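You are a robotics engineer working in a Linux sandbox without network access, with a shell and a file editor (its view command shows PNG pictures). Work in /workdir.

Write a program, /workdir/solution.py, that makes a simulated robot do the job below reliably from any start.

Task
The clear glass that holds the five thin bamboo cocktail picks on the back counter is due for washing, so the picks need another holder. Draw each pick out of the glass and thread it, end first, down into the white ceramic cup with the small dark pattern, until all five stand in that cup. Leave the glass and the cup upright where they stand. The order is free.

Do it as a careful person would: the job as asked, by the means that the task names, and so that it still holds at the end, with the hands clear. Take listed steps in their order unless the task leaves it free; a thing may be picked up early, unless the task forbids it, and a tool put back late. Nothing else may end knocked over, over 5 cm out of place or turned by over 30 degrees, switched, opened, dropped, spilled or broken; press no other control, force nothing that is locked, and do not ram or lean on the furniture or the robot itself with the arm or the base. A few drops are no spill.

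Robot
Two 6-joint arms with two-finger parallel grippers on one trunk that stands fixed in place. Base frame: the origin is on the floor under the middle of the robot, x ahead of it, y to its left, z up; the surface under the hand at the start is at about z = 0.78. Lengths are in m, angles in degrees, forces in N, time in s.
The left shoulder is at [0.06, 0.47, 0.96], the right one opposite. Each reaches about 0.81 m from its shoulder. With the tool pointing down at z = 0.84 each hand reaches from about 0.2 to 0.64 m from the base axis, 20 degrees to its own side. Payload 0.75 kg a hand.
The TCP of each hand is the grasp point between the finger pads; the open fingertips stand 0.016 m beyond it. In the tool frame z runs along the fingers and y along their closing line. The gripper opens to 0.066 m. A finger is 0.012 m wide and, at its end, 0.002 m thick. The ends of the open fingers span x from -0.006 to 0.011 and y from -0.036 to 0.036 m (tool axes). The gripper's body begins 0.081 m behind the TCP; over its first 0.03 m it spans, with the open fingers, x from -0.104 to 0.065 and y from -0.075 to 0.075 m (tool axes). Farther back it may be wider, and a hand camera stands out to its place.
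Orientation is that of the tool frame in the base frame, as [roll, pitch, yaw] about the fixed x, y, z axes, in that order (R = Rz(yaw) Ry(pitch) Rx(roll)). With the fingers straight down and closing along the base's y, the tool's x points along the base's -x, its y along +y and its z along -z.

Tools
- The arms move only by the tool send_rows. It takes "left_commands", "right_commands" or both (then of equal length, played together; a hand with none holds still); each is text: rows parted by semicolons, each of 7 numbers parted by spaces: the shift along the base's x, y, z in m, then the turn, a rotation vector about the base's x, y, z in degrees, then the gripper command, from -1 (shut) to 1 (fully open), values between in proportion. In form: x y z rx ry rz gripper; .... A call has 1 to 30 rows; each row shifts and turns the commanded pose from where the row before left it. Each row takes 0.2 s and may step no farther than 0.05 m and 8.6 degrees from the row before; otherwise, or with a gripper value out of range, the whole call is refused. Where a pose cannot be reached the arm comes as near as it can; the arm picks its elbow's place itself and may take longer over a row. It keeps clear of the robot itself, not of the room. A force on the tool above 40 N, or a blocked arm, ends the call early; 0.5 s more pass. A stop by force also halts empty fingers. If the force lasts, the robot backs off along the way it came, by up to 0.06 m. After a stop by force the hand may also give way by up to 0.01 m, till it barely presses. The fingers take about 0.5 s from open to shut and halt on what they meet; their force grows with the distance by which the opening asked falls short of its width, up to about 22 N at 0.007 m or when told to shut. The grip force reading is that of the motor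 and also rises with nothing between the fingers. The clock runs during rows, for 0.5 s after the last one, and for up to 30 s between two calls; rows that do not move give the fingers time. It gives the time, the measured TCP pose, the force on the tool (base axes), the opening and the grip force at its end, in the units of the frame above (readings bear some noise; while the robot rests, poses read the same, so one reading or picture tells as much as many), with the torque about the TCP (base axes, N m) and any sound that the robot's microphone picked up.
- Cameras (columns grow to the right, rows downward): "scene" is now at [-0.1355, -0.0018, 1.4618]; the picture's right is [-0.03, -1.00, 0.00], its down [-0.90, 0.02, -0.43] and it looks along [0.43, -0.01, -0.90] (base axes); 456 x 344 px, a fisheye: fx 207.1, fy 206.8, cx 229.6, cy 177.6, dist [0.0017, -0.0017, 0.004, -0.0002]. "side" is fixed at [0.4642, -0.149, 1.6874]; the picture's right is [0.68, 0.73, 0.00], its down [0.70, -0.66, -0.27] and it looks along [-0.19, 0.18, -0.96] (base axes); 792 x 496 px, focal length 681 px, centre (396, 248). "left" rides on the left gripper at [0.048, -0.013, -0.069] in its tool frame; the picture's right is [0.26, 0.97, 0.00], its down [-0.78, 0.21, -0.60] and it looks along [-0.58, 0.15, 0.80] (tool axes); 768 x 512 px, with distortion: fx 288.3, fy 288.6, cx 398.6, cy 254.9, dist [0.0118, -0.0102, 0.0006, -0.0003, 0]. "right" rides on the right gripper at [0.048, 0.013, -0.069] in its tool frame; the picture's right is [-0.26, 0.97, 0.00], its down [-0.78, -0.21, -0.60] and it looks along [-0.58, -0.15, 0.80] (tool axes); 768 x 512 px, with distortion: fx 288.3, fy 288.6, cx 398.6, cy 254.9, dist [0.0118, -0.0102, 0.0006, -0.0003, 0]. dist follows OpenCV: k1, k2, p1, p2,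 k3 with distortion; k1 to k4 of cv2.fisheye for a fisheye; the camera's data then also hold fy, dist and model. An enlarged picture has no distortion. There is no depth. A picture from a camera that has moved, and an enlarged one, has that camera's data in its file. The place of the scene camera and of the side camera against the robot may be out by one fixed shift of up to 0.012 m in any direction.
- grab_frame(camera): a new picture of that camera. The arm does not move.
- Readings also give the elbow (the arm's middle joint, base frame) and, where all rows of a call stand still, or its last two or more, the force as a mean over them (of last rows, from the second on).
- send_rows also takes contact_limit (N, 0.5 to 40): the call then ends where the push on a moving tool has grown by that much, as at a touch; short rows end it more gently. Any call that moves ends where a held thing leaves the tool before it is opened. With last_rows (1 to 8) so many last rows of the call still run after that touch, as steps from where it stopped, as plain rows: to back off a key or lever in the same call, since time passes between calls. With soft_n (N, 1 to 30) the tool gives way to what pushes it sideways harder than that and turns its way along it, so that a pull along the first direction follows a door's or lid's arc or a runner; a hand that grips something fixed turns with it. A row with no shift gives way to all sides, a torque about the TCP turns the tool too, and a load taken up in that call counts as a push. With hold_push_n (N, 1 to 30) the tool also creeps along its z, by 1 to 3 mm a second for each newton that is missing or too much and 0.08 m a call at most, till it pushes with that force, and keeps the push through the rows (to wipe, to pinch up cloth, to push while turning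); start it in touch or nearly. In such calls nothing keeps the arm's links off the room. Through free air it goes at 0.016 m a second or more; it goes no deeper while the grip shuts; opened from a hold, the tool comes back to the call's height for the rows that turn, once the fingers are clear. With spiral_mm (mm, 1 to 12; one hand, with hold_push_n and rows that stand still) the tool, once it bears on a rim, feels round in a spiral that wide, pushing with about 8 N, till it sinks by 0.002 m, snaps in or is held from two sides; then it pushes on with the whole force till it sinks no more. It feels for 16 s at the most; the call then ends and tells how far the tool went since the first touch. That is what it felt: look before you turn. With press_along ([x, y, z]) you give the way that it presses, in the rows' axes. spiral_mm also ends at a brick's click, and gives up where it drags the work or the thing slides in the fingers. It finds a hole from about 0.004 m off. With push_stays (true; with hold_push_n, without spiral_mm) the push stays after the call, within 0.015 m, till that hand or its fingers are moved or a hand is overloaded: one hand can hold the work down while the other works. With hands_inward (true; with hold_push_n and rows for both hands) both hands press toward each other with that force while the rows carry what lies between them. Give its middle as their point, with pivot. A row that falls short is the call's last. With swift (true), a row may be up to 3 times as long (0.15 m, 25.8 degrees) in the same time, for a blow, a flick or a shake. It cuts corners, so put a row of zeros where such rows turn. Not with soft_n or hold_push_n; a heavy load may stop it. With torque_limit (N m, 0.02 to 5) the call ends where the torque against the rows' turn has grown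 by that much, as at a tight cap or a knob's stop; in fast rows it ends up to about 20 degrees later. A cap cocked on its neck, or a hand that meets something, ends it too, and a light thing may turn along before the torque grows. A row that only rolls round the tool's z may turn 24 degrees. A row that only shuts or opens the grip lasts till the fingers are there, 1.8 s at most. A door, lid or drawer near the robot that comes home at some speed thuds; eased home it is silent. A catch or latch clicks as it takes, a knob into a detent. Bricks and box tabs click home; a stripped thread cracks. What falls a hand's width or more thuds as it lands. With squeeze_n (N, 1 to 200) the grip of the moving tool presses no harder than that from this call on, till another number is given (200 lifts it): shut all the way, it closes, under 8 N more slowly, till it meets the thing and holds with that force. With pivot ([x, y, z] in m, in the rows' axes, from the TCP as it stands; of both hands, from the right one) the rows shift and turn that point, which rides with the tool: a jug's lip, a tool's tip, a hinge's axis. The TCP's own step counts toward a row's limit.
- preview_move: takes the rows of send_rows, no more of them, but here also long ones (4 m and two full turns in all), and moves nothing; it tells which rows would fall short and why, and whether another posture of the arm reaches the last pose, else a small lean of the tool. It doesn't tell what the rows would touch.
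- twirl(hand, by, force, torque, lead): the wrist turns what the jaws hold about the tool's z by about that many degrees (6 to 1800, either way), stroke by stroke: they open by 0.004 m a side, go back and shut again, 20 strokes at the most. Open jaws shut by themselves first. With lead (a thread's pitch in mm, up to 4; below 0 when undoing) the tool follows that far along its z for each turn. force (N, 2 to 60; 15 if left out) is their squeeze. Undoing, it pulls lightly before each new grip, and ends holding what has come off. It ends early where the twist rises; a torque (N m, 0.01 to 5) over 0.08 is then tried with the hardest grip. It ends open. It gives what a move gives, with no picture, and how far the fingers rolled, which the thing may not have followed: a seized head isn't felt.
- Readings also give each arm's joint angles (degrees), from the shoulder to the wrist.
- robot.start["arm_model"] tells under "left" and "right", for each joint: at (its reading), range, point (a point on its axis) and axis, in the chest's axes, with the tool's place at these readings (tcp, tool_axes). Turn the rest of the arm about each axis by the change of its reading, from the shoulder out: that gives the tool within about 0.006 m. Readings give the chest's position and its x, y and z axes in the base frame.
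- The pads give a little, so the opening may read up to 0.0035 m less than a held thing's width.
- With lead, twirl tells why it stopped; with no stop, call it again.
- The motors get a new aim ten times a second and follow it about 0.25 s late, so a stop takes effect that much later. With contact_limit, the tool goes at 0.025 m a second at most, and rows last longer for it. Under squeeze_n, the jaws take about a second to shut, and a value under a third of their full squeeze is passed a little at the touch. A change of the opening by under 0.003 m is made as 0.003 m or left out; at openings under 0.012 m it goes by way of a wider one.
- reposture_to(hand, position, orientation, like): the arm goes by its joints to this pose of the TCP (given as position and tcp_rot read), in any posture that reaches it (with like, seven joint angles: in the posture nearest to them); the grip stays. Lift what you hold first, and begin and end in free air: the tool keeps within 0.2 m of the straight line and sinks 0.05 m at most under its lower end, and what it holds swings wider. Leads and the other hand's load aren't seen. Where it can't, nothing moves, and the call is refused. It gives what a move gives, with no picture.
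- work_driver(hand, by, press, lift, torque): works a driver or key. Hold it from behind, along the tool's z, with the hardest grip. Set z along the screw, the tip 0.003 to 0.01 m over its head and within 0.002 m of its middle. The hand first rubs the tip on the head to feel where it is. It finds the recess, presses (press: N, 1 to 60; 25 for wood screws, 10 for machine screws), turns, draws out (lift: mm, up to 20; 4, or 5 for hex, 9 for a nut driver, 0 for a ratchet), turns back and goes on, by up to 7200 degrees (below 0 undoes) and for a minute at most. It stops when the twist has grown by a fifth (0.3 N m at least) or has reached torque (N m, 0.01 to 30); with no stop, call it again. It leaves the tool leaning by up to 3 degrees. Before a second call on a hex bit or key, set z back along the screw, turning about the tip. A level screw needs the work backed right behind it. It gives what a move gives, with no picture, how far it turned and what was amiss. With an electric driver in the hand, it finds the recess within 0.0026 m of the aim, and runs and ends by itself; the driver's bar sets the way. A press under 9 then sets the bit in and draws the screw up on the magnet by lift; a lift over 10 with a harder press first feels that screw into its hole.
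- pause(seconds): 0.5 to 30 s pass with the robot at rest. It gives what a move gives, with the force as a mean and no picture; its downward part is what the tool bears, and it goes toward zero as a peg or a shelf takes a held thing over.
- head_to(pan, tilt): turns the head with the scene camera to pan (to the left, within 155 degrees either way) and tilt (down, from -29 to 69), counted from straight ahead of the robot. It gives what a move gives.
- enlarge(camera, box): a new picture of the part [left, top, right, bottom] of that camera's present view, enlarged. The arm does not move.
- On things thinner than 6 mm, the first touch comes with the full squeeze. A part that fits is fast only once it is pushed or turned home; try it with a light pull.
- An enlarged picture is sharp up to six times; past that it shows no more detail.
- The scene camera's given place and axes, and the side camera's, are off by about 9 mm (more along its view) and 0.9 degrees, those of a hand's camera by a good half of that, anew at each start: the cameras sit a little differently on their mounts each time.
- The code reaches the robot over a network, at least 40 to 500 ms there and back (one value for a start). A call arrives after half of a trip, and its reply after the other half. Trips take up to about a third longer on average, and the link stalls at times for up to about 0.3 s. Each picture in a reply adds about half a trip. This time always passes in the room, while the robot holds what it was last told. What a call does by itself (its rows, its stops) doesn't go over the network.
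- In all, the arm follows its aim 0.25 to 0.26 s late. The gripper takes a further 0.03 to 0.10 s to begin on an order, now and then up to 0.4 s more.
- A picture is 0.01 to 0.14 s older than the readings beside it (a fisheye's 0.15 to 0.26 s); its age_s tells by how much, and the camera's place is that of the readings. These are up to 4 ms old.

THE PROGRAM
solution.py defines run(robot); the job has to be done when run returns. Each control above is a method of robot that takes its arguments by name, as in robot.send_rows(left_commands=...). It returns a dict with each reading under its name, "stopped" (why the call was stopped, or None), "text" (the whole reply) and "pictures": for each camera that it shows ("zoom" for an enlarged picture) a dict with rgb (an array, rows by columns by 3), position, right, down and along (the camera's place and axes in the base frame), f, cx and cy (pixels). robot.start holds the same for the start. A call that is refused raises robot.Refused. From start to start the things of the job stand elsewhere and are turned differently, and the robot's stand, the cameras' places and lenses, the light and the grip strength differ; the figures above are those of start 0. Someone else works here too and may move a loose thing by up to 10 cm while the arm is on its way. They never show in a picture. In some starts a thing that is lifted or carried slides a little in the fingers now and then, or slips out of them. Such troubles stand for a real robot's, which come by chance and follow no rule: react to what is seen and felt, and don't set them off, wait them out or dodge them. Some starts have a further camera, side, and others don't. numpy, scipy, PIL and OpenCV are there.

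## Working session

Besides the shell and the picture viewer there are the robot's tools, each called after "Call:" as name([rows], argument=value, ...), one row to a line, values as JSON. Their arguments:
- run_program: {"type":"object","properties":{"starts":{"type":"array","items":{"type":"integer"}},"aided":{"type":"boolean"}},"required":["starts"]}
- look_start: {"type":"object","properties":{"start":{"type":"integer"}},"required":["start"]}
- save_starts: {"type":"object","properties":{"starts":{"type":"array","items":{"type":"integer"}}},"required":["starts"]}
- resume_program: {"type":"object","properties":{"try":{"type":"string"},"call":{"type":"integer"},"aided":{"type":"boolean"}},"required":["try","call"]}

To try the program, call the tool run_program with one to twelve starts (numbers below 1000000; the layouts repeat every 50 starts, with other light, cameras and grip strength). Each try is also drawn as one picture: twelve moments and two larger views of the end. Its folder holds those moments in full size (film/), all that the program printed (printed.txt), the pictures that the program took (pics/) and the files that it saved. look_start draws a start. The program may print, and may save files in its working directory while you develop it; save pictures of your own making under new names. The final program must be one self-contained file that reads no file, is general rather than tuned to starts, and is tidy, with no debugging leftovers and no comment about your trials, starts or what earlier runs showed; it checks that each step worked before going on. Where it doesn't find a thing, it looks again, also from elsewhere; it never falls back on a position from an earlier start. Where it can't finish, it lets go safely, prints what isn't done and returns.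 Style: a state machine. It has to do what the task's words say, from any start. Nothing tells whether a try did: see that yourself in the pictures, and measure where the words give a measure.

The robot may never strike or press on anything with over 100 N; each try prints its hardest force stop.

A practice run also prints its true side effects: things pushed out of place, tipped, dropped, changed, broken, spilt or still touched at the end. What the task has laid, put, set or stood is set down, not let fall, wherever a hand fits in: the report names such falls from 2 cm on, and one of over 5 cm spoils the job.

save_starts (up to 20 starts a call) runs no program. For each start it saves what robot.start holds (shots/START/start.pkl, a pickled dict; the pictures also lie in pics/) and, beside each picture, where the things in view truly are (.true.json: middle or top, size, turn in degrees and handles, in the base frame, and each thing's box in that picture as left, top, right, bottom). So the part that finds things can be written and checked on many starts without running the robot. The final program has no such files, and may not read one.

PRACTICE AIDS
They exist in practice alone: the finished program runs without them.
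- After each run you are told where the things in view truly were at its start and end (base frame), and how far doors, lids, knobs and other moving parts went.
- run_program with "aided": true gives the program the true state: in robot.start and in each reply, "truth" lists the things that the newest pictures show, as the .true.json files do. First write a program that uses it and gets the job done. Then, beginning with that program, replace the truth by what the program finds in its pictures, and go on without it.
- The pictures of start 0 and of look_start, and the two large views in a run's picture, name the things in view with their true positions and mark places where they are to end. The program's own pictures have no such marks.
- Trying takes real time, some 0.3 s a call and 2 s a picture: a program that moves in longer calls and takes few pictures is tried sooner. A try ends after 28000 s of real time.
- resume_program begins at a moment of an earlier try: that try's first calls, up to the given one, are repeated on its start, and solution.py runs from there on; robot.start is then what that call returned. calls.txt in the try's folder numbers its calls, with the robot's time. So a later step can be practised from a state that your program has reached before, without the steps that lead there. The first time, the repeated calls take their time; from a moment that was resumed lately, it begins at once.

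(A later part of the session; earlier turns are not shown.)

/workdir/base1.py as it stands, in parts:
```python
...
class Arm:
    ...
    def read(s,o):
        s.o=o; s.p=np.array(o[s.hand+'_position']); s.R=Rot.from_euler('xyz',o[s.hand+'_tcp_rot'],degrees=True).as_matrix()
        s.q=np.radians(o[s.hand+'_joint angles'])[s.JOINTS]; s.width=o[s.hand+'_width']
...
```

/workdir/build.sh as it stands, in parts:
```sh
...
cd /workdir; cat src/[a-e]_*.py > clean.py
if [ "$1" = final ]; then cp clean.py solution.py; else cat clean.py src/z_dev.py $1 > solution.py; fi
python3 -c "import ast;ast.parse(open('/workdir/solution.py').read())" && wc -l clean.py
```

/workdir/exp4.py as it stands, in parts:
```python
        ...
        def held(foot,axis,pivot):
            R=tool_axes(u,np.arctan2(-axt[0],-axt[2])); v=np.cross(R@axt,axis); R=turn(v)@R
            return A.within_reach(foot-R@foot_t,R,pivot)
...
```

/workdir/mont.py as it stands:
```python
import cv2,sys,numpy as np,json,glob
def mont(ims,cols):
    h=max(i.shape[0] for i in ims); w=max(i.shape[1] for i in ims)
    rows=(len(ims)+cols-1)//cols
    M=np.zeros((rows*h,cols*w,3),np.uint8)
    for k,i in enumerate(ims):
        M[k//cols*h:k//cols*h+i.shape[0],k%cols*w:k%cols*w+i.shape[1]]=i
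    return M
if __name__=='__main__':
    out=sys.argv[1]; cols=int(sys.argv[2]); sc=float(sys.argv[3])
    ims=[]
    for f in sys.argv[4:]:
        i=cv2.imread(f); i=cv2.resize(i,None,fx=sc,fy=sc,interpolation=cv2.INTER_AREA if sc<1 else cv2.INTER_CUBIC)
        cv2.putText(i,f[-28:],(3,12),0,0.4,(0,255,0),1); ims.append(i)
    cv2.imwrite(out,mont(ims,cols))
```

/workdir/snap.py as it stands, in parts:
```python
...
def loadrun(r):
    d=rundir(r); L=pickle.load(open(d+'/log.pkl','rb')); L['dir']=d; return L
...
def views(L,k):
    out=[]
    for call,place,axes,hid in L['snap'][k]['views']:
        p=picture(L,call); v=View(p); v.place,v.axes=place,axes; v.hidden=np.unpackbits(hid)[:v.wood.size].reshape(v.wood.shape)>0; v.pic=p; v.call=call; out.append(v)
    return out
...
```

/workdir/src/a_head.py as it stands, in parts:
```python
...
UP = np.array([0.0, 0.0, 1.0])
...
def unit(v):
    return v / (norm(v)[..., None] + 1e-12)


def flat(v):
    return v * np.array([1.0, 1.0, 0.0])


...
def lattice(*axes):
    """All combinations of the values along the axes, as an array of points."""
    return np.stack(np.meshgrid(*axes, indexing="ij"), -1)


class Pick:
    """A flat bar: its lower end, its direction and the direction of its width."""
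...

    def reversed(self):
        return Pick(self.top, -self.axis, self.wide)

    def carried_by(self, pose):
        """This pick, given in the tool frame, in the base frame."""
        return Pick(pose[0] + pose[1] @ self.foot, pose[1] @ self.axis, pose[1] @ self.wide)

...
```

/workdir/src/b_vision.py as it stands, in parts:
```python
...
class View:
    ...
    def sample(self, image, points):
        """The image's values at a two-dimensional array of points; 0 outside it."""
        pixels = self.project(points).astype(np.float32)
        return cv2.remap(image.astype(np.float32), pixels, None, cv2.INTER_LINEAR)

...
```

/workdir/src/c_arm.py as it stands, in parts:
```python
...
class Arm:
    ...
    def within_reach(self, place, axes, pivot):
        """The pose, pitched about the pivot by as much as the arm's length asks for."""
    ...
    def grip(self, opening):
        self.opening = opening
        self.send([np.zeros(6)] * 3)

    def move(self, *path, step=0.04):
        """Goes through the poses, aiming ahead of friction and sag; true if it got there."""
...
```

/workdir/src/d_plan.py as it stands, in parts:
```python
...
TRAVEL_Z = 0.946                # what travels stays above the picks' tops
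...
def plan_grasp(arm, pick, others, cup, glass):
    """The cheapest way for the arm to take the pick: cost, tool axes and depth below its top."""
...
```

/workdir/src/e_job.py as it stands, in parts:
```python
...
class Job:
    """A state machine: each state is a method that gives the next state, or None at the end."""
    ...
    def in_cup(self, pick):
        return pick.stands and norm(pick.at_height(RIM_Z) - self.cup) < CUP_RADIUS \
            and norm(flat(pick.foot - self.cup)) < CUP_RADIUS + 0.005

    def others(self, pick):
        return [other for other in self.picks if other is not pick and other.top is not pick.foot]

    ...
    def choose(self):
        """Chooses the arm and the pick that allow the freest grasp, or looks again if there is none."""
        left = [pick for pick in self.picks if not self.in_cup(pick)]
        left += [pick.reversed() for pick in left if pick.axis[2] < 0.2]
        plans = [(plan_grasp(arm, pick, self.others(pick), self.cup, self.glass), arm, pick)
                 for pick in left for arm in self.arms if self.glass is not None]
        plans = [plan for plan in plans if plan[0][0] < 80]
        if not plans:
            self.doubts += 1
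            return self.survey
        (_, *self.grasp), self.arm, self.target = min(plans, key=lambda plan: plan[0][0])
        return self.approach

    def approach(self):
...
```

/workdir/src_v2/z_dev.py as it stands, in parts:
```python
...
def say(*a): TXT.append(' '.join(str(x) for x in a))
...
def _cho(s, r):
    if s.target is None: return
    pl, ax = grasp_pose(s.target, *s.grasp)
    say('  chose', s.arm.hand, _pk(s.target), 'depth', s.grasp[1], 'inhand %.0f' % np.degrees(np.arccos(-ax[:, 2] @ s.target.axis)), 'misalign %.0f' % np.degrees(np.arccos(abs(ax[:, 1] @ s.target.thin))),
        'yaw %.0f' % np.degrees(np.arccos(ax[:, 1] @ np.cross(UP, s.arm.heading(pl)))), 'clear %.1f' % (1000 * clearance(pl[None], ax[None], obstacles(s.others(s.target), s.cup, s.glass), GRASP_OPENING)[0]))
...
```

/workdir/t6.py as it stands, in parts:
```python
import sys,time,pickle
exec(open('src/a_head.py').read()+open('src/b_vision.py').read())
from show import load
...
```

```bash
cd /workdir && python3 - <<'EOF'
def sub(p,a,b):
    s=open(p).read(); assert s.count(a)==1,(p,a,s.count(a)); open(p,'w').write(s.replace(a,b))
p='src/e_job.py'
sub(p," and other.top is not pick.foot]","]")
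sub(p,'''        left = [pick for pick in self.picks if not self.in_cup(pick)]
        left += [pick.reversed() for pick in left if pick.axis[2] < 0.2]
        plans = [(plan_grasp(arm, pick, self.others(pick), self.cup, self.glass), arm, pick)
                 for pick in left for arm in self.arms if self.glass is not None]
        plans = [plan for plan in plans if plan[0][0] < 80]
        if not plans:
            self.doubts += 1
            return self.survey
        (_, *self.grasp), self.arm, self.target = min(plans, key=lambda plan: plan[0][0])
        return self.approach
''','''        left = [pick for pick in self.picks if not self.in_cup(pick) and self.glass is not None]
        ends = [(end, self.others(pick)) for pick in left for end in pick.either_way()]
        plans = [(plan_grasp(arm, end, others, self.cup, self.glass), arm, end, others)
                 for end, others in ends for arm in self.arms]
        plans = [plan for plan in plans if plan[0][0] < 80]
        if not plans:
            self.doubts += 1
            return self.survey
        (_, *self.grasp), self.arm, self.target, others = min(plans, key=lambda plan: plan[0][0])
        self.picks = others + [self.target]
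        return self.approach
''')
sub('src/a_head.py','''    def reversed(self):
        return Pick(self.top, -self.axis, self.wide)
''','''    def either_way(self):
        """The pick with each end as its top that could be taken for one."""
        return [self, Pick(self.top, -self.axis, self.wide)] if self.axis[2] < 0.2 else [self]
''')
sub('src/z_dev.py',"    if s.target is None: return\n","    if r.__name__ != 'approach': return\n")
EOF
cat > src/z_drop.py <<'EOF'
# deliberate drop of one pick on its way, to practise the recovery
_carry0 = Job.carry; _dropped = []
def _carry1(s):
    if s.placed == DROP_AT and not _dropped:
        _dropped.append(1); arm = s.arm; rng = np.random.default_rng(int(abs(s.robot.start['left_position'][0] * 1e4 + s.cup[1] * 1e4)))
        place, axes = arm.pose; foot = s.held.carried_by(arm.pose).foot
        a, b = s.glass, s.cup; side = np.cross(UP, unit(b - a)); side *= np.sign(side[0]) if rng.random() < 0.8 else 1
        to = a + (b - a) * rng.uniform(0.4, 0.6) + side * rng.uniform(0.0, 0.05)
        p = place + flat(to - foot); arm.move(arm.within_reach(p, axes, flat(to) + TRAVEL_Z * UP)); arm.grip(0.03); arm.grip(0.0); say('  DROPPED at', to * 1000)
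    return _carry0(s)
_carry1.__name__ = 'carry'; Job.carry = _carry1
DROP_AT = 3
EOF
./build.sh src/z_drop.py
```

```text
1095 clean.py
```

Call:
run_program(starts=[14,18,23,24,25,26], aided=true)

```text
start 14: the program ran to its end; ended at 415 s after 219 calls; force stops 0; side effects: none; picture: runs/014_start14/film.png
truly, at the start (base frame, m): bamboo pick middle [0.399, -0.09, 0.858], turned 116.0 degrees; patterned cup middle [0.353, 0.01, 0.832], turned 177.0 degrees; bamboo pick middle [0.421, -0.09, 0.858], turned 65.0 degrees; bamboo pick middle [0.435, -0.107, 0.858], turned 13.0 degrees; bamboo pick middle [0.43, -0.129, 0.858], turned -38.0 degrees; bamboo pick middle [0.41, -0.139, 0.858], turned -90.0 degrees; water glass middle [0.41, -0.113, 0.833], turned -90.0 degrees; garnish jar middle [0.41, -0.318, 0.842], turned 60.0 degrees; garnish jar middle [0.42, -0.445, 0.837], turned 80.0 degrees; syrup squeeze bottle middle [0.55, -0.382, 0.897], turned -90.0 degrees; chopping board middle [0.42, 0.32, 0.786], turned -89.0 degrees; rocks glass middle [0.64, 0.205, 0.824], turned -90.0 degrees; rolled towel middle [0.41, 0.4, 0.814], turned -76.0 degrees
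truly, at the end (base frame, m): bamboo pick middle [0.367, -0.01, 0.856], turned 122.0 degrees; patterned cup middle [0.353, 0.01, 0.832], turned 177.0 degrees; bamboo pick middle [0.335, -0.005, 0.855], turned -129.0 degrees; bamboo pick middle [0.331, 0.028, 0.857], turned -58.0 degrees; bamboo pick middle [0.327, 0.007, 0.856], turned -121.0 degrees; bamboo pick middle [0.53, -0.081, 0.781], turned 81.0 degrees; garnish jar middle [0.41, -0.318, 0.842], turned 60.0 degrees; garnish jar middle [0.42, -0.445, 0.837], turned 80.0 degrees; rolled towel middle [0.41, 0.4, 0.814], turned -76.0 degrees; garnish jar middle [0.43, -0.524, 0.835], turned -90.0 degrees; syrup squeeze bottle middle [0.55, -0.382, 0.897], turned -90.0 degrees; chopping board middle [0.42, 0.32, 0.786], turned -89.0 degrees; water glass middle [0.415, -0.124, 0.833], turned -104.0 degrees; garnish jar middle [0.422, -0.616, 0.83], turned 120.0 degrees; garnish jar middle [0.61, -0.524, 0.88], turned 160.0 degrees; rocks glass middle [0.64, 0.385, 0.824], turned -90.0 degrees
Not done: only 4 of the 5 picks are seen to stand in the cup.
t=415 calls 219 set rec * * * cho app dra car sur rec * cho sur rec cho sur rec cho sur rec cho sur rec cho sur rec cho sur rec giv fin

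start 18: the program ran to its end; ended at 488 s after 232 calls; force stops 0; side effects: none; picture: runs/014_start18/film.png
truly, at the start (base frame, m): bamboo pick middle [0.399, -0.09, 0.858], turned 116.0 degrees; patterned cup middle [0.329, -0.006, 0.832], turned 4.0 degrees; bamboo pick middle [0.421, -0.09, 0.858], turned 65.0 degrees; bamboo pick middle [0.435, -0.107, 0.858], turned 13.0 degrees; bamboo pick middle [0.43, -0.129, 0.858], turned -38.0 degrees; bamboo pick middle [0.41, -0.139, 0.858], turned -90.0 degrees; garnish jar middle [0.41, -0.318, 0.842], turned 60.0 degrees; water glass middle [0.41, -0.113, 0.833], turned -90.0 degrees; syrup squeeze bottle middle [0.55, -0.382, 0.897], turned -90.0 degrees; garnish jar middle [0.42, -0.445, 0.837], turned 80.0 degrees; garnish jar middle [0.43, -0.524, 0.835], turned -90.0 degrees; chopping board middle [0.42, 0.32, 0.786], turned -89.0 degrees; garnish jar middle [0.61, -0.524, 0.88], turned 160.0 degrees; herb liqueur bottle middle [0.75, -0.211, 0.888], turned -103.0 degrees
truly, at the end (base frame, m): bamboo pick middle [0.341, -0.03, 0.856], turned 122.0 degrees; patterned cup middle [0.329, -0.006, 0.832], turned 4.0 degrees; bamboo pick middle [0.342, 0.017, 0.856], turned 58.0 degrees; bamboo pick middle [0.461, -0.087, 0.783], turned 161.0 degrees; bamboo pick middle [0.309, 0.014, 0.856], turned 56.0 degrees; bamboo pick middle [0.305, -0.014, 0.856], turned -126.0 degrees; garnish jar middle [0.41, -0.318, 0.842], turned 60.0 degrees; garnish jar middle [0.42, -0.445, 0.837], turned 80.0 degrees; rolled towel middle [0.41, 0.4, 0.814], turned -76.0 degrees; syrup squeeze bottle middle [0.55, -0.382, 0.897], turned -90.0 degrees; chopping board middle [0.42, 0.32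, 0.786], turned -89.0 degrees; garnish jar middle [0.43, -0.524, 0.835], turned -90.0 degrees; water glass middle [0.41, -0.113, 0.833], turned -90.0 degrees; garnish jar middle [0.422, -0.616, 0.83], turned 120.0 degrees; garnish jar middle [0.61, -0.524, 0.88], turned 160.0 degrees; rocks glass middle [0.64, 0.385, 0.824], turned -90.0 degrees
Not done: only 4 of the 5 picks are seen to stand in the cup.
t=488 calls 232 set rec * * * cho app dra car sur rec * cho sur rec cho app sur rec cho app sur rec cho sur rec cho app sur rec cho app sur rec giv fin

start 23: the program ran to its end; ended at 299 s after 170 calls; force stops 0; side effects: none; picture: runs/014_start23/film.png
truly, at the start (base frame, m): bamboo pick middle [0.449, 0.01, 0.858], turned 116.0 degrees; patterned cup middle [0.5, 0.088, 0.832], turned -92.0 degrees; bamboo pick middle [0.471, 0.01, 0.858], turned 65.0 degrees; bamboo pick middle [0.485, -0.007, 0.858], turned 13.0 degrees; bamboo pick middle [0.48, -0.029, 0.858], turned -38.0 degrees; bamboo pick middle [0.46, -0.039, 0.858], turned -90.0 degrees; garnish jar middle [0.46, -0.218, 0.842], turned 60.0 degrees; water glass middle [0.46, -0.013, 0.833], turned -90.0 degrees; garnish jar middle [0.47, -0.345, 0.837], turned 80.0 degrees; syrup squeeze bottle middle [0.6, -0.282, 0.897], turned -90.0 degrees; garnish jar middle [0.48, -0.424, 0.835], turned -90.0 degrees; chopping board middle [0.47, 0.42, 0.786], turned -89.0 degrees
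truly, at the end (base frame, m): bamboo pick middle [0.478, 0.105, 0.857], turned 140.0 degrees; patterned cup middle [0.5, 0.088, 0.832], turned -92.0 degrees; bamboo pick middle [0.482, 0.101, 0.857], turned 57.0 degrees; bamboo pick middle [0.553, -0.015, 0.781], turned -110.0 degrees; bamboo pick middle [0.484, 0.064, 0.856], turned -42.0 degrees; bamboo pick middle [0.525, 0.095, 0.856], turned -43.0 degrees; garnish jar middle [0.47, -0.345, 0.837], turned 80.0 degrees; garnish jar middle [0.48, -0.424, 0.835], turned -90.0 degrees; garnish jar middle [0.46, -0.218, 0.842], turned 60.0 degrees; rolled towel middle [0.46, 0.5, 0.814], turned -76.0 degrees; garnish jar middle [0.472, -0.516, 0.83], turned 120.0 degrees; chopping board middle [0.47, 0.42, 0.786], turned -89.0 degrees; syrup squeeze bottle middle [0.6, -0.282, 0.897], turned -90.0 degrees; garnish jar middle [0.66, -0.424, 0.88], turned 160.0 degrees; garnish jar middle [0.46, -0.634, 0.822], turned 140.0 degrees
All 5 picks stand in the cup.
t=299 calls 170 set rec * * * cho app dra car sur rec * cho sur rec cho sur rec fin

start 24: the program ran to its end; ended at 449 s after 245 calls; force stops 0; side effects: none; picture: runs/014_start24/film.png
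truly, at the start (base frame, m): bamboo pick middle [0.349, 0.01, 0.858], turned 116.0 degrees; patterned cup middle [0.264, 0.064, 0.832], turned -80.0 degrees; bamboo pick middle [0.371, 0.01, 0.858], turned 65.0 degrees; bamboo pick middle [0.385, -0.007, 0.858], turned 13.0 degrees; bamboo pick middle [0.38, -0.029, 0.858], turned -38.0 degrees; bamboo pick middle [0.36, -0.039, 0.858], turned -90.0 degrees; garnish jar middle [0.36, -0.218, 0.842], turned 60.0 degrees; water glass middle [0.36, -0.013, 0.833], turned -90.0 degrees; garnish jar middle [0.37, -0.345, 0.837], turned 80.0 degrees; syrup squeeze bottle middle [0.5, -0.282, 0.897], turned -90.0 degrees; garnish jar middle [0.38, -0.424, 0.835], turned -90.0 degrees
truly, at the end (base frame, m): bamboo pick middle [0.276, 0.04, 0.857], turned 118.0 degrees; patterned cup middle [0.264, 0.064, 0.832], turned -80.0 degrees; bamboo pick middle [0.274, 0.089, 0.856], turned 67.0 degrees; bamboo pick middle [0.238, 0.053, 0.857], turned 66.0 degrees; bamboo pick middle [0.416, 0.144, 0.79], turned -37.0 degrees; bamboo pick middle [0.246, 0.085, 0.857], turned -64.0 degrees; garnish jar middle [0.37, -0.345, 0.837], turned 80.0 degrees; garnish jar middle [0.38, -0.424, 0.835], turned -90.0 degrees; garnish jar middle [0.36, -0.218, 0.842], turned 60.0 degrees; syrup squeeze bottle middle [0.5, -0.282, 0.897], turned -90.0 degrees; rolled towel middle [0.36, 0.5, 0.814], turned -76.0 degrees; chopping board middle [0.37, 0.42, 0.786], turned -89.0 degrees; garnish jar middle [0.372, -0.516, 0.83], turned 120.0 degrees; garnish jar middle [0.56, -0.424, 0.88], turned 160.0 degrees; rocks glass middle [0.59, 0.395, 0.824], turned -90.0 degrees; rocks glass middle [0.59, 0.305, 0.824], turned -90.0 degrees
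Not done: only 4 of the 5 picks are seen to stand in the cup.
t=449 calls 245 set rec * * * cho app dra car sur rec * cho app sur rec cho app sur rec cho app sur rec cho app sur rec cho app sur rec cho app sur rec giv fin

start 25: the program ran to its end; ended at 423 s after 226 calls; force stops 0; side effects: none; picture: runs/014_start25/film.png
truly, at the start (base frame, m): bamboo pick middle [0.449, 0.01, 0.858], turned 116.0 degrees; patterned cup middle [0.491, 0.098, 0.832], turned 101.0 degrees; bamboo pick middle [0.471, 0.01, 0.858], turned 65.0 degrees; bamboo pick middle [0.485, -0.007, 0.858], turned 13.0 degrees; bamboo pick middle [0.48, -0.029, 0.858], turned -38.0 degrees; bamboo pick middle [0.46, -0.039, 0.858], turned -90.0 degrees; garnish jar middle [0.46, -0.218, 0.842], turned 60.0 degrees; water glass middle [0.46, -0.013, 0.833], turned -90.0 degrees; garnish jar middle [0.47, -0.345, 0.837], turned 80.0 degrees; syrup squeeze bottle middle [0.6, -0.282, 0.897], turned -90.0 degrees; garnish jar middle [0.48, -0.424, 0.835], turned -90.0 degrees
truly, at the end (base frame, m): bamboo pick middle [0.471, 0.116, 0.856], turned 143.0 degrees; patterned cup middle [0.491, 0.098, 0.832], turned 101.0 degrees; bamboo pick middle [0.518, 0.091, 0.856], turned 69.0 degrees; bamboo pick middle [0.576, 0.061, 0.781], turned 120.0 degrees; bamboo pick middle [0.516, 0.108, 0.856], turned 88.0 degrees; bamboo pick middle [0.482, 0.071, 0.857], turned -39.0 degrees; garnish jar middle [0.47, -0.345, 0.837], turned 80.0 degrees; garnish jar middle [0.48, -0.424, 0.835], turned -90.0 degrees; garnish jar middle [0.46, -0.218, 0.842], turned 60.0 degrees; garnish jar middle [0.472, -0.516, 0.83], turned 120.0 degrees; rolled towel middle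 [0.46, 0.5, 0.814], turned -76.0 degrees; chopping board middle [0.47, 0.42, 0.786], turned -89.0 degrees; syrup squeeze bottle middle [0.6, -0.282, 0.898], turned -90.0 degrees; garnish jar middle [0.46, -0.634, 0.822], turned 140.0 degrees; garnish jar middle [0.66, -0.424, 0.88], turned 160.0 degrees
Not done: only 4 of the 5 picks are seen to stand in the cup.
t=423 calls 226 set rec * * * cho app dra car sur rec * cho app sur rec cho app sur rec cho sur rec cho app sur rec cho sur rec cho sur rec giv fin

start 26: the program ran to its end; ended at 327 s after 155 calls; force stops 0; side effects: none; picture: runs/014_start26/film.png
truly, at the start (base frame, m): bamboo pick middle [0.449, -0.09, 0.858], turned 116.0 degrees; patterned cup middle [0.412, -0.013, 0.832], turned 6.0 degrees; bamboo pick middle [0.471, -0.09, 0.858], turned 65.0 degrees; bamboo pick middle [0.485, -0.107, 0.858], turned 13.0 degrees; bamboo pick middle [0.48, -0.129, 0.858], turned -38.0 degrees; bamboo pick middle [0.46, -0.139, 0.858], turned -90.0 degrees; water glass middle [0.46, -0.113, 0.833], turned -90.0 degrees; garnish jar middle [0.46, -0.318, 0.842], turned 60.0 degrees; garnish jar middle [0.47, -0.445, 0.837], turned 80.0 degrees; syrup squeeze bottle middle [0.6, -0.382, 0.897], turned -90.0 degrees; chopping board middle [0.47, 0.32, 0.786], turned -89.0 degrees
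truly, at the end (base frame, m): bamboo pick middle [0.439, -0.024, 0.856], turned 52.0 degrees; patterned cup middle [0.412, -0.013, 0.832], turned 6.0 degrees; bamboo pick middle [0.395, -0.035, 0.857], turned 53.0 degrees; bamboo pick middle [0.403, -0.139, 0.781], turned 146.0 degrees; bamboo pick middle [0.386, -0.016, 0.856], turned 58.0 degrees; bamboo pick middle [0.397, 0.01, 0.856], turned -131.0 degrees; garnish jar middle [0.46, -0.318, 0.842], turned 60.0 degrees; garnish jar middle [0.47, -0.445, 0.837], turned 80.0 degrees; rolled towel middle [0.46, 0.4, 0.814], turned -76.0 degrees; garnish jar middle [0.48, -0.524, 0.835], turned -90.0 degrees; chopping board middle [0.47, 0.32, 0.786], turned -89.0 degrees; syrup squeeze bottle middle [0.6, -0.382, 0.897], turned -90.0 degrees; water glass middle [0.46, -0.113, 0.833], turned -90.0 degrees; garnish jar middle [0.472, -0.616, 0.83], turned 120.0 degrees; garnish jar middle [0.66, -0.524, 0.88], turned 160.0 degrees
All 5 picks stand in the cup.
t=326 calls 155 set rec * * * cho app dra car sur rec * cho sur rec fin
```

```bash
cd /workdir && for s in 14 18 23 24 25 26; do echo == $s; awk '/DROPPED/{d=1} d' runs/014_start$s/log.txt | grep "DROPPED\|^  cup\|CUP \|out \|chose\|target\|move False\|STOPPED\|support" | sed 's/sag \[[^]]*\]//; s/^ *//; s/cup .*snap/snap/; s/CUP  top\[[^]]*\] tilt \([0-9]*\).*/C\1/' | tr '\n' ' ' | sed 's/snap \([0-9]*\) \([Co]\)/\nsnap \1 \2/g' | cut -c1-420 | head -7; echo; done
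```

```text
== 14
DROPPED at [425.7 -45.4 885. ] 
snap 18 C13 out  top[ 446 -155  911] tilt 29 az -50 C11 C20 chose right top[ 446 -155  911] tilt 29 az -50 depth 0.009 inhand 5 misalign 20 yaw 29 clear 7.3 support 14 0 snap 19 target True top[ 445 -154  913] tilt 27 az -50 miss [-4.8  3.6 51.5] support 14 0 snap 20 target True top[ 444 -154  911] tilt 29 az -50 miss [-1.8 -0.8 53.2] support 14 0 snap 21 target True top[ 444 -154  913] tilt 27 az -50 miss [-2.   0.4
snap 23 C13 C12 C12 C14 
snap 24 C13 C9 C12 C21 
snap 25 C13 C10 C15 C13 
snap 26 C13 C11 C18 C12 
snap 27 C13 C12 C9 C21 

== 18
DROPPED at [394.4 -70.4 885. ] 
snap 18 out  top[ 458 -145  927] tilt 5 az -45 C11 C8 C14 out  top[ 616 -166  929] tilt 66 az 167 chose right top[ 458 -145  927] tilt 5 az -45 depth 0.014 inhand 17 misalign 10 yaw 69 clear 14.8 support 14 0 snap 19 target True top[ 459 -145  927] tilt 6 az -39 miss [-2.1  2.8 38. ] support 14 0 snap 20 target True top[ 459 -145  927] tilt 6 az -40 miss [-0.8  0.5 -0.6] 
snap 22 C11 C10 C13 C14 
snap 23 C11 C14 C8 C11 out  top[ 606 -157  939] tilt 64 az 167 chose right top[ 606 -157  939] tilt 64 az 167 depth 0.014 inhand 17 misalign 0 yaw 72 clear 32.1 support 0 14 snap 24 target False top[ 607 -157  938] tilt 64 az 167 miss [ 5.2 -5.  58.8] 
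snap 25 C11 C11 C17 C12 out  top[ 600 -203  926] tilt 67 az 164 chose right top[ 600 -203  926] tilt 67 az 164 depth 0.014 inhand 17 misalign 0 yaw 75 clear 17.6 support 0 14 snap 26 target False top[ 600 -203  926] tilt 67 az 164 miss [ 4.3 -2.  93.8] 
snap 27 C11 C10 C14 C16 
snap 28 C11 C9 C13 C11 out  top[ 608 -157  939] tilt 63 az 167 chose right top[ 608 -157  939] tilt 63 az 167 depth 0.014 inhand 21 misalign 10 yaw 81 clear 33.2 support 0 14 snap 29 target False top[ 610 -157  938] tilt 64 az 167 miss [ 5.8 -8.2 47.8] 

== 23
DROPPED at [479.2  34.5 885. ] 
snap 17 C13 out  top[505 -31 927] tilt 8 az -18 C11 C9 chose left top[505 -31 927] tilt 8 az -18 depth 0.014 inhand 45 misalign 10 yaw 11 clear 12.1 support 14 0 snap 18 target True top[505 -31 927] tilt 7 az -20 miss [-0.9  3.2 43.7] support 14 0 snap 19 target True top[504 -31 927] tilt 7 az -18 miss [-4.3  0.5 -1.8] support 14 0 snap 20 target True top[505 -31 927] tilt 8 az -20 miss [-1.7  1.   0.6] 
snap 22 C13 C14 C13 C7 
snap 23 C13 C17 C13 C13 
snap 24 C12 C23 C12 C31 C9 

== 24
DROPPED at [341.4  24.8 885. ] 
snap 17 out  top[415 -26 917] tilt 23 az 20 C11 C7 C10 out  top[ 634 -103  891] tilt 59 az 165 chose left top[415 -26 917] tilt 23 az 20 depth 0.009 inhand 21 misalign 0 yaw 22 clear 8.8 support 14 0 snap 18 target True top[414 -26 917] tilt 22 az 20 miss [-4.2 -0.  40.7] support 14 0 snap 19 target True top[414 -26 917] tilt 22 az 20 miss [-1.4  0.9 -2. ] 
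snap 21 C11 C16 C9 C13 out  top[ 629 -106  890] tilt 62 az 160 chose right top[ 629 -106  890] tilt 62 az 160 depth 0.014 inhand 17 misalign 10 yaw 74 clear 12.0 support 13 0 snap 22 target True top[ 628 -108  892] tilt 61 az 161 miss [  4.4  -9.2 142.2] support 13 0 snap 23 target True top[ 627 -108  893] tilt 61 az 162 miss [  1.6  -0.7 144.3] support 8 5 snap 24 target False top[ 628 -106  890] tilt 62 az 161 miss
snap 25 C12 C9 C11 out  top[253  78 926] tilt 9 az -106 out  top[ 627 -108  892] tilt 61 az 167 chose left top[253  78 926] tilt 9 az -106 depth 0.014 inhand 17 misalign 10 yaw 13 clear 15.9 support 8 0 snap 26 target True top[252  80 927] tilt 7 az -114 miss [-3.5  2.8 38.7] support 6 2 snap 27 target False top[252  79 927] tilt 7 az -113 miss [-2.8  1.4 -0.8] 
snap 28 C9 C12 C10 out  top[ 614 -130  903] tilt 35 az 170 C12 chose right top[ 614 -130  903] tilt 35 az 170 depth 0.014 inhand 17 misalign 0 yaw 42 clear 76.7 support 0 14 snap 29 target False top[ 614 -130  903] tilt 35 az 170 miss [-3.2 -2.1 96.5] 
snap 30 C11 C16 C9 C13 out  top[615 -95 900] tilt 61 az 163 chose right top[615 -95 900] tilt 61 az 163 depth 0.014 inhand 17 misalign 0 yaw 75 clear 25.3 support 6 7 snap 31 target False top[614 -96 901] tilt 60 az 164 miss [  6.9  -5.4 117.7] 
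snap 32 C12 C9 C11 C11 out  top[ 625 -110  906] tilt 53 az 167 chose right top[ 625 -110  906] tilt 53 az 167 depth 0.014 inhand 41 misalign 10 yaw 99 clear 82.5 support 2 12 snap 33 target False top[ 625 -113  906] tilt 53 az 170 miss [ 5.1 -4.6 66.5] 

== 25
DROPPED at [496.4  41.5 885. ] 
snap 16 out  top[518 -13 918] tilt 22 az 16 C13 C11 C10 chose left top[518 -13 918] tilt 22 az 16 depth 0.014 inhand 41 misalign 80 yaw 26 clear 8.7 support 14 0 snap 17 target True top[517 -13 918] tilt 21 az 17 miss [-1.6 -0.1 50.1] support 14 0 snap 18 target True top[518 -13 918] tilt 21 az 17 miss [-4.3 -1.4 -0.8] support 14 0 snap 19 target True top[517 -13 918] tilt 21 az 17 miss [-1.2 -0.1  0. ] 
snap 21 C14 C13 C12 C10 out  top[ 524 -245  912] tilt 51 az 162 chose right top[ 524 -245  912] tilt 51 az 162 depth 0.014 inhand 57 misalign 80 yaw 116 clear 134.4 support 0 10 snap 22 target False top[ 524 -245  912] tilt 51 az 162 miss [ 3.6 -3.5 52.3] 
snap 23 C13 C13 C12 C10 out  top[ 573 -244  873] tilt 52 az 142 chose right top[ 573 -244  873] tilt 52 az 142 depth 0.014 inhand 57 misalign 70 yaw 113 clear 97.7 support 0 13 snap 24 target False top[ 574 -244  873] tilt 51 az 142 miss [ 3.7 -3.7 81.3] 
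snap 25 C14 C13 C9 C12 
snap 26 C14 C13 C11 C10 out  top[ 551 -246  875] tilt 47 az 143 chose right top[ 551 -246  875] tilt 47 az 143 depth 0.014 inhand 53 misalign 90 yaw 115 clear 92.0 support 0 14 snap 27 target False top[ 550 -249  873] tilt 48 az 143 miss [ 2.3 -1.2 79.1] 
snap 28 C14 C13 C12 C9 

== 26
DROPPED at [470.3 -69.6 885. ] 
snap 16 C7 C9 C17 out  top[ 508 -135  927] tilt 6 az -42 chose right top[ 508 -135  927] tilt 6 az -42 depth 0.014 inhand 17 misalign 10 yaw 65 clear 14.8 support 14 0 snap 17 target True top[ 509 -135  927] tilt 6 az -35 miss [ 0.5  4.3 38.9] support 14 0 snap 18 target True top[ 509 -135  927] tilt 6 az -35 miss [-1.   2.2  0.3] 
snap 20 C8 C9 C23 C14 
snap 21 C12 C12 C15 C17 C8 
```

```bash
cd /workdir && cat > t21.py <<'EOF'
from snap import *
ims=[]
for r,k in (('014_start14',23),('014_start24',21),('014_start26',20)):
    L=loadrun(r); V=views(L,k)
    for v in (V[0],V[3],V[4]):
        pic=v.pic; K=np.vstack([np.column_stack([np.diag(v.focal),v.centre]),UP])
        im=(cv2.undistort(pic['rgb'],K,np.array(pic['dist'],float)) if 'dist' in pic else pic['rgb'])[:,:,::-1].copy()
        im[v.wood>0]=(255,0,255)
        ims.append(cv2.resize(im,(480,320),interpolation=cv2.INTER_AREA))
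cv2.imwrite('v/a.png',mont(ims,3))
EOF
python3 t21.py
```

```text
(no output)
```

View /workdir/v/a.png

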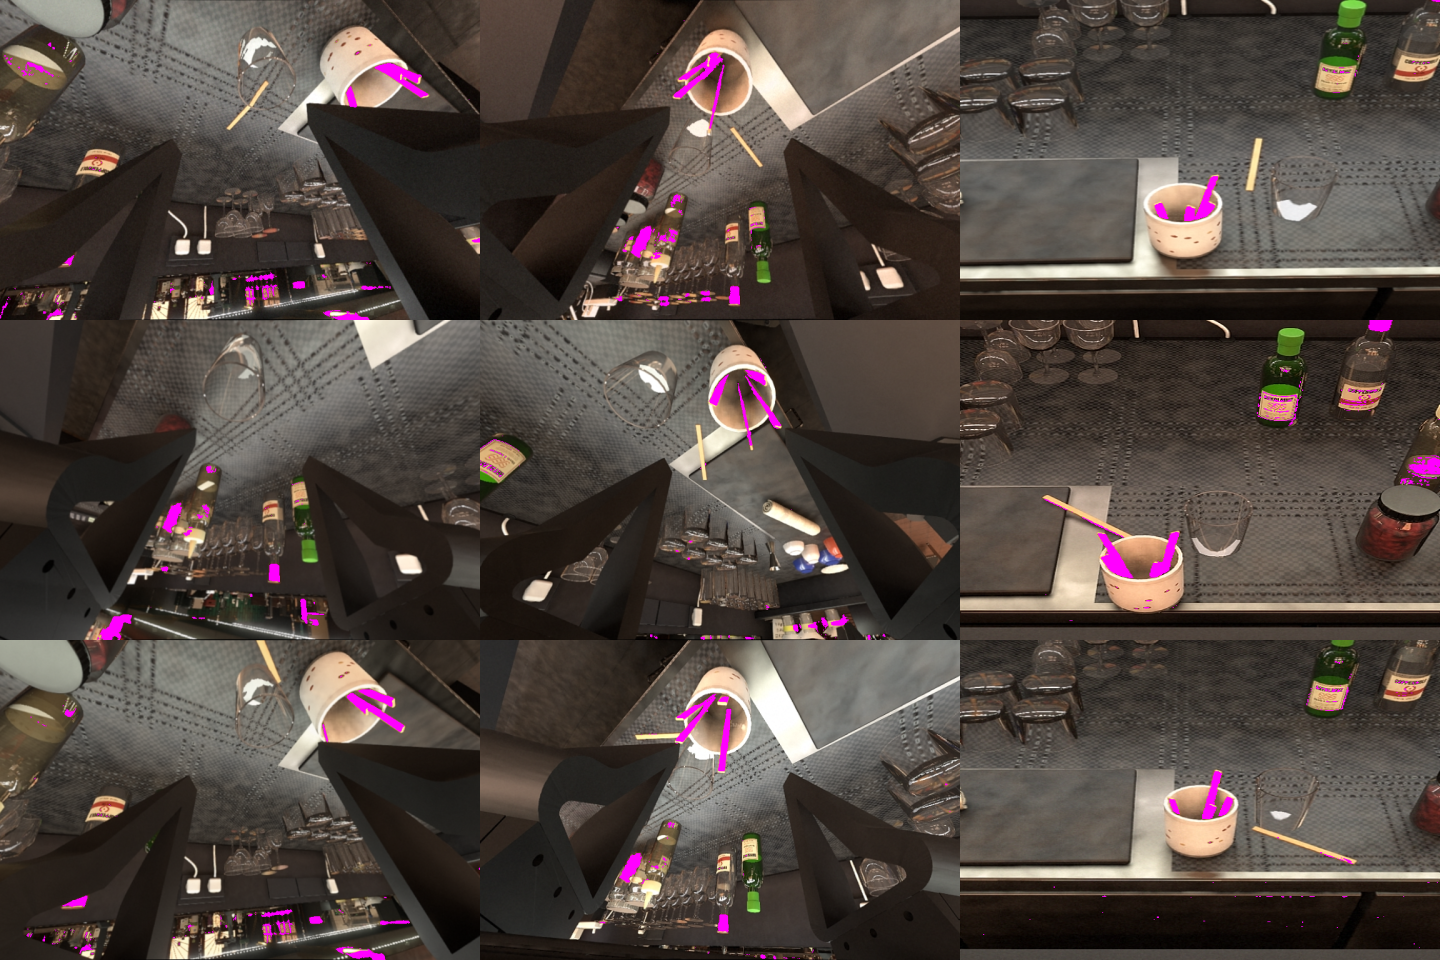

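```bash
cd /workdir && cat > t22.py <<'EOF'
from snap import *
RUNS=['014_start%d'%s for s in (14,18,23,24,25,26)]
def lying_truth(L,k):
    T=L['snap'][k]['extra']; cup=[t for t in T if t['name']=='patterned cup'][0]; off=flat(L['snap'][k]['cup']-np.array(cup['centre']))
    P=[t for t in T if t['name']=='bamboo pick' and t['centre'][2]<0.84]
    return P,off
def surveys(L): return [k for k,s in enumerate(L['snap']) if s['tag']=='survey']
if __name__=='__main__':
  for r in RUNS:
    L=loadrun(r); k=surveys(L)[5]; P,off=lying_truth(L,k); print(r,{a:b for a,b in P[0].items() if a not in('name','box')})
    c=np.array(P[0]['centre'])+off
    for v in views(L,k):
        pic=v.pic; K=np.vstack([np.column_stack([np.diag(v.focal),v.centre]),UP])
        im=(cv2.undistort(pic['rgb'],K,np.array(pic['dist'],float)) if 'dist' in pic else pic['rgb']).astype(np.float32)
        g=lattice(np.linspace(-.012,.012,25),np.linspace(-.012,.012,25),[0])[:,:,0]+c
        S=np.stack([v.sample(im[...,i],g) for i in range(3)],-1).reshape(-1,3); W=v.sample(v.wood,g).ravel(); j=np.argsort(-(S[:,0]-S[:,2]))[:40]
        print('   ',S[j].mean(0).round(),'wood %.2f'%W[j].mean(),'bg',np.median(S,0).round(),'%.2f'%np.median(W),end=' |')
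    print()
EOF
python3 t22.py
```

```text
014_start14 {'centre': [0.53, -0.081, 0.781], 'size': [0.007, 0.003, 0.14], 'yaw': 81.0, 'tilt': 90, 'foot_top_z': [0.78, 0.783]}
    [251. 223. 163.] wood -0.06 bg [151. 134. 118.] -0.12 |    [254. 227. 167.] wood -0.05 bg [133. 124. 114.] -0.13 |    [252. 210. 147.] wood -0.04 bg [133. 117. 102.] -0.12 |    [253. 217. 152.] wood -0.04 bg [143. 121. 105.] -0.09 |    [255. 236. 170.] wood -0.09 bg [131. 122. 110.] -0.11 |
014_start18 {'centre': [0.461, -0.087, 0.783], 'size': [0.007, 0.003, 0.14], 'yaw': 161.0, 'tilt': 90, 'foot_top_z': [0.78, 0.787]}
    [169. 133.  90.] wood -0.02 bg [110. 105.  95.] -0.18 |    [181. 150. 109.] wood -0.05 bg [95. 94. 88.] -0.18 |    [228. 195. 134.] wood -0.03 bg [120. 118. 110.] -0.18 |    [218. 180. 126.] wood -0.04 bg [116. 113. 104.] -0.17 |    [196. 164. 117.] wood -0.04 bg [101.  98.  87.] -0.15 |
014_start23 {'centre': [0.553, -0.015, 0.781], 'size': [0.007, 0.003, 0.14], 'yaw': -110.0, 'tilt': 90, 'foot_top_z': [0.78, 0.783]}
    [247. 235. 178.] wood -0.13 bg [154. 145. 136.] -0.17 |    [229. 214. 167.] wood -0.12 bg [205. 191. 161.] -0.17 |    [232. 204. 146.] wood -0.05 bg [131. 122. 113.] -0.10 |    [228. 196. 139.] wood -0.04 bg [124. 117. 108.] -0.15 |    [241. 213. 148.] wood -0.03 bg [109. 103.  96.] -0.12 |
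014_start24 {'centre': [0.416, 0.144, 0.79], 'size': [0.007, 0.003, 0.14], 'yaw': -37.0, 'tilt': 84, 'foot_top_z': [0.78, 0.799]}
    [0. 0. 0.] wood 0.00 bg [0. 0. 0.] 0.00 |    [245. 206. 143.] wood -0.03 bg [224. 212. 161.] -0.08 |    [247. 239. 175.] wood -0.16 bg [254. 253. 192.] -0.19 |    [255. 230. 163.] wood -0.06 bg [216. 202. 166.] -0.10 |    [254. 206. 133.] wood -0.01 bg [207. 179. 136.] -0.06 |
014_start25 {'centre': [0.576, 0.061, 0.781], 'size': [0.007, 0.003, 0.14], 'yaw': 120.0, 'tilt': 90, 'foot_top_z': [0.78, 0.783]}
    [215. 165. 124.] wood -0.08 bg [206. 160. 122.] -0.08 |    [254. 159.  72.] wood 0.14 bg [251. 169.  88.] 0.02 |    [244. 206. 142.] wood -0.04 bg [141. 123. 108.] -0.11 |    [254. 221. 151.] wood -0.03 bg [151. 138. 126.] -0.11 |    [242. 209. 142.] wood -0.03 bg [208. 180. 143.] -0.10 |
014_start26 {'centre': [0.403, -0.139, 0.781], 'size': [0.007, 0.003, 0.14], 'yaw': 146.0, 'tilt': 90, 'foot_top_z': [0.78, 0.783]}
    [247. 212. 142.] wood -0.02 bg [0. 0. 0.] 0.00 |    [3. 3. 2.] wood -0.00 bg [0. 0. 0.] 0.00 |    [230. 188. 124.] wood -0.01 bg [119. 109.  99.] -0.13 |    [231. 209. 144.] wood -0.08 bg [129. 117. 107.] -0.17 |    [252. 208. 137.] wood -0.01 bg [134. 116. 103.] -0.07 |
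```

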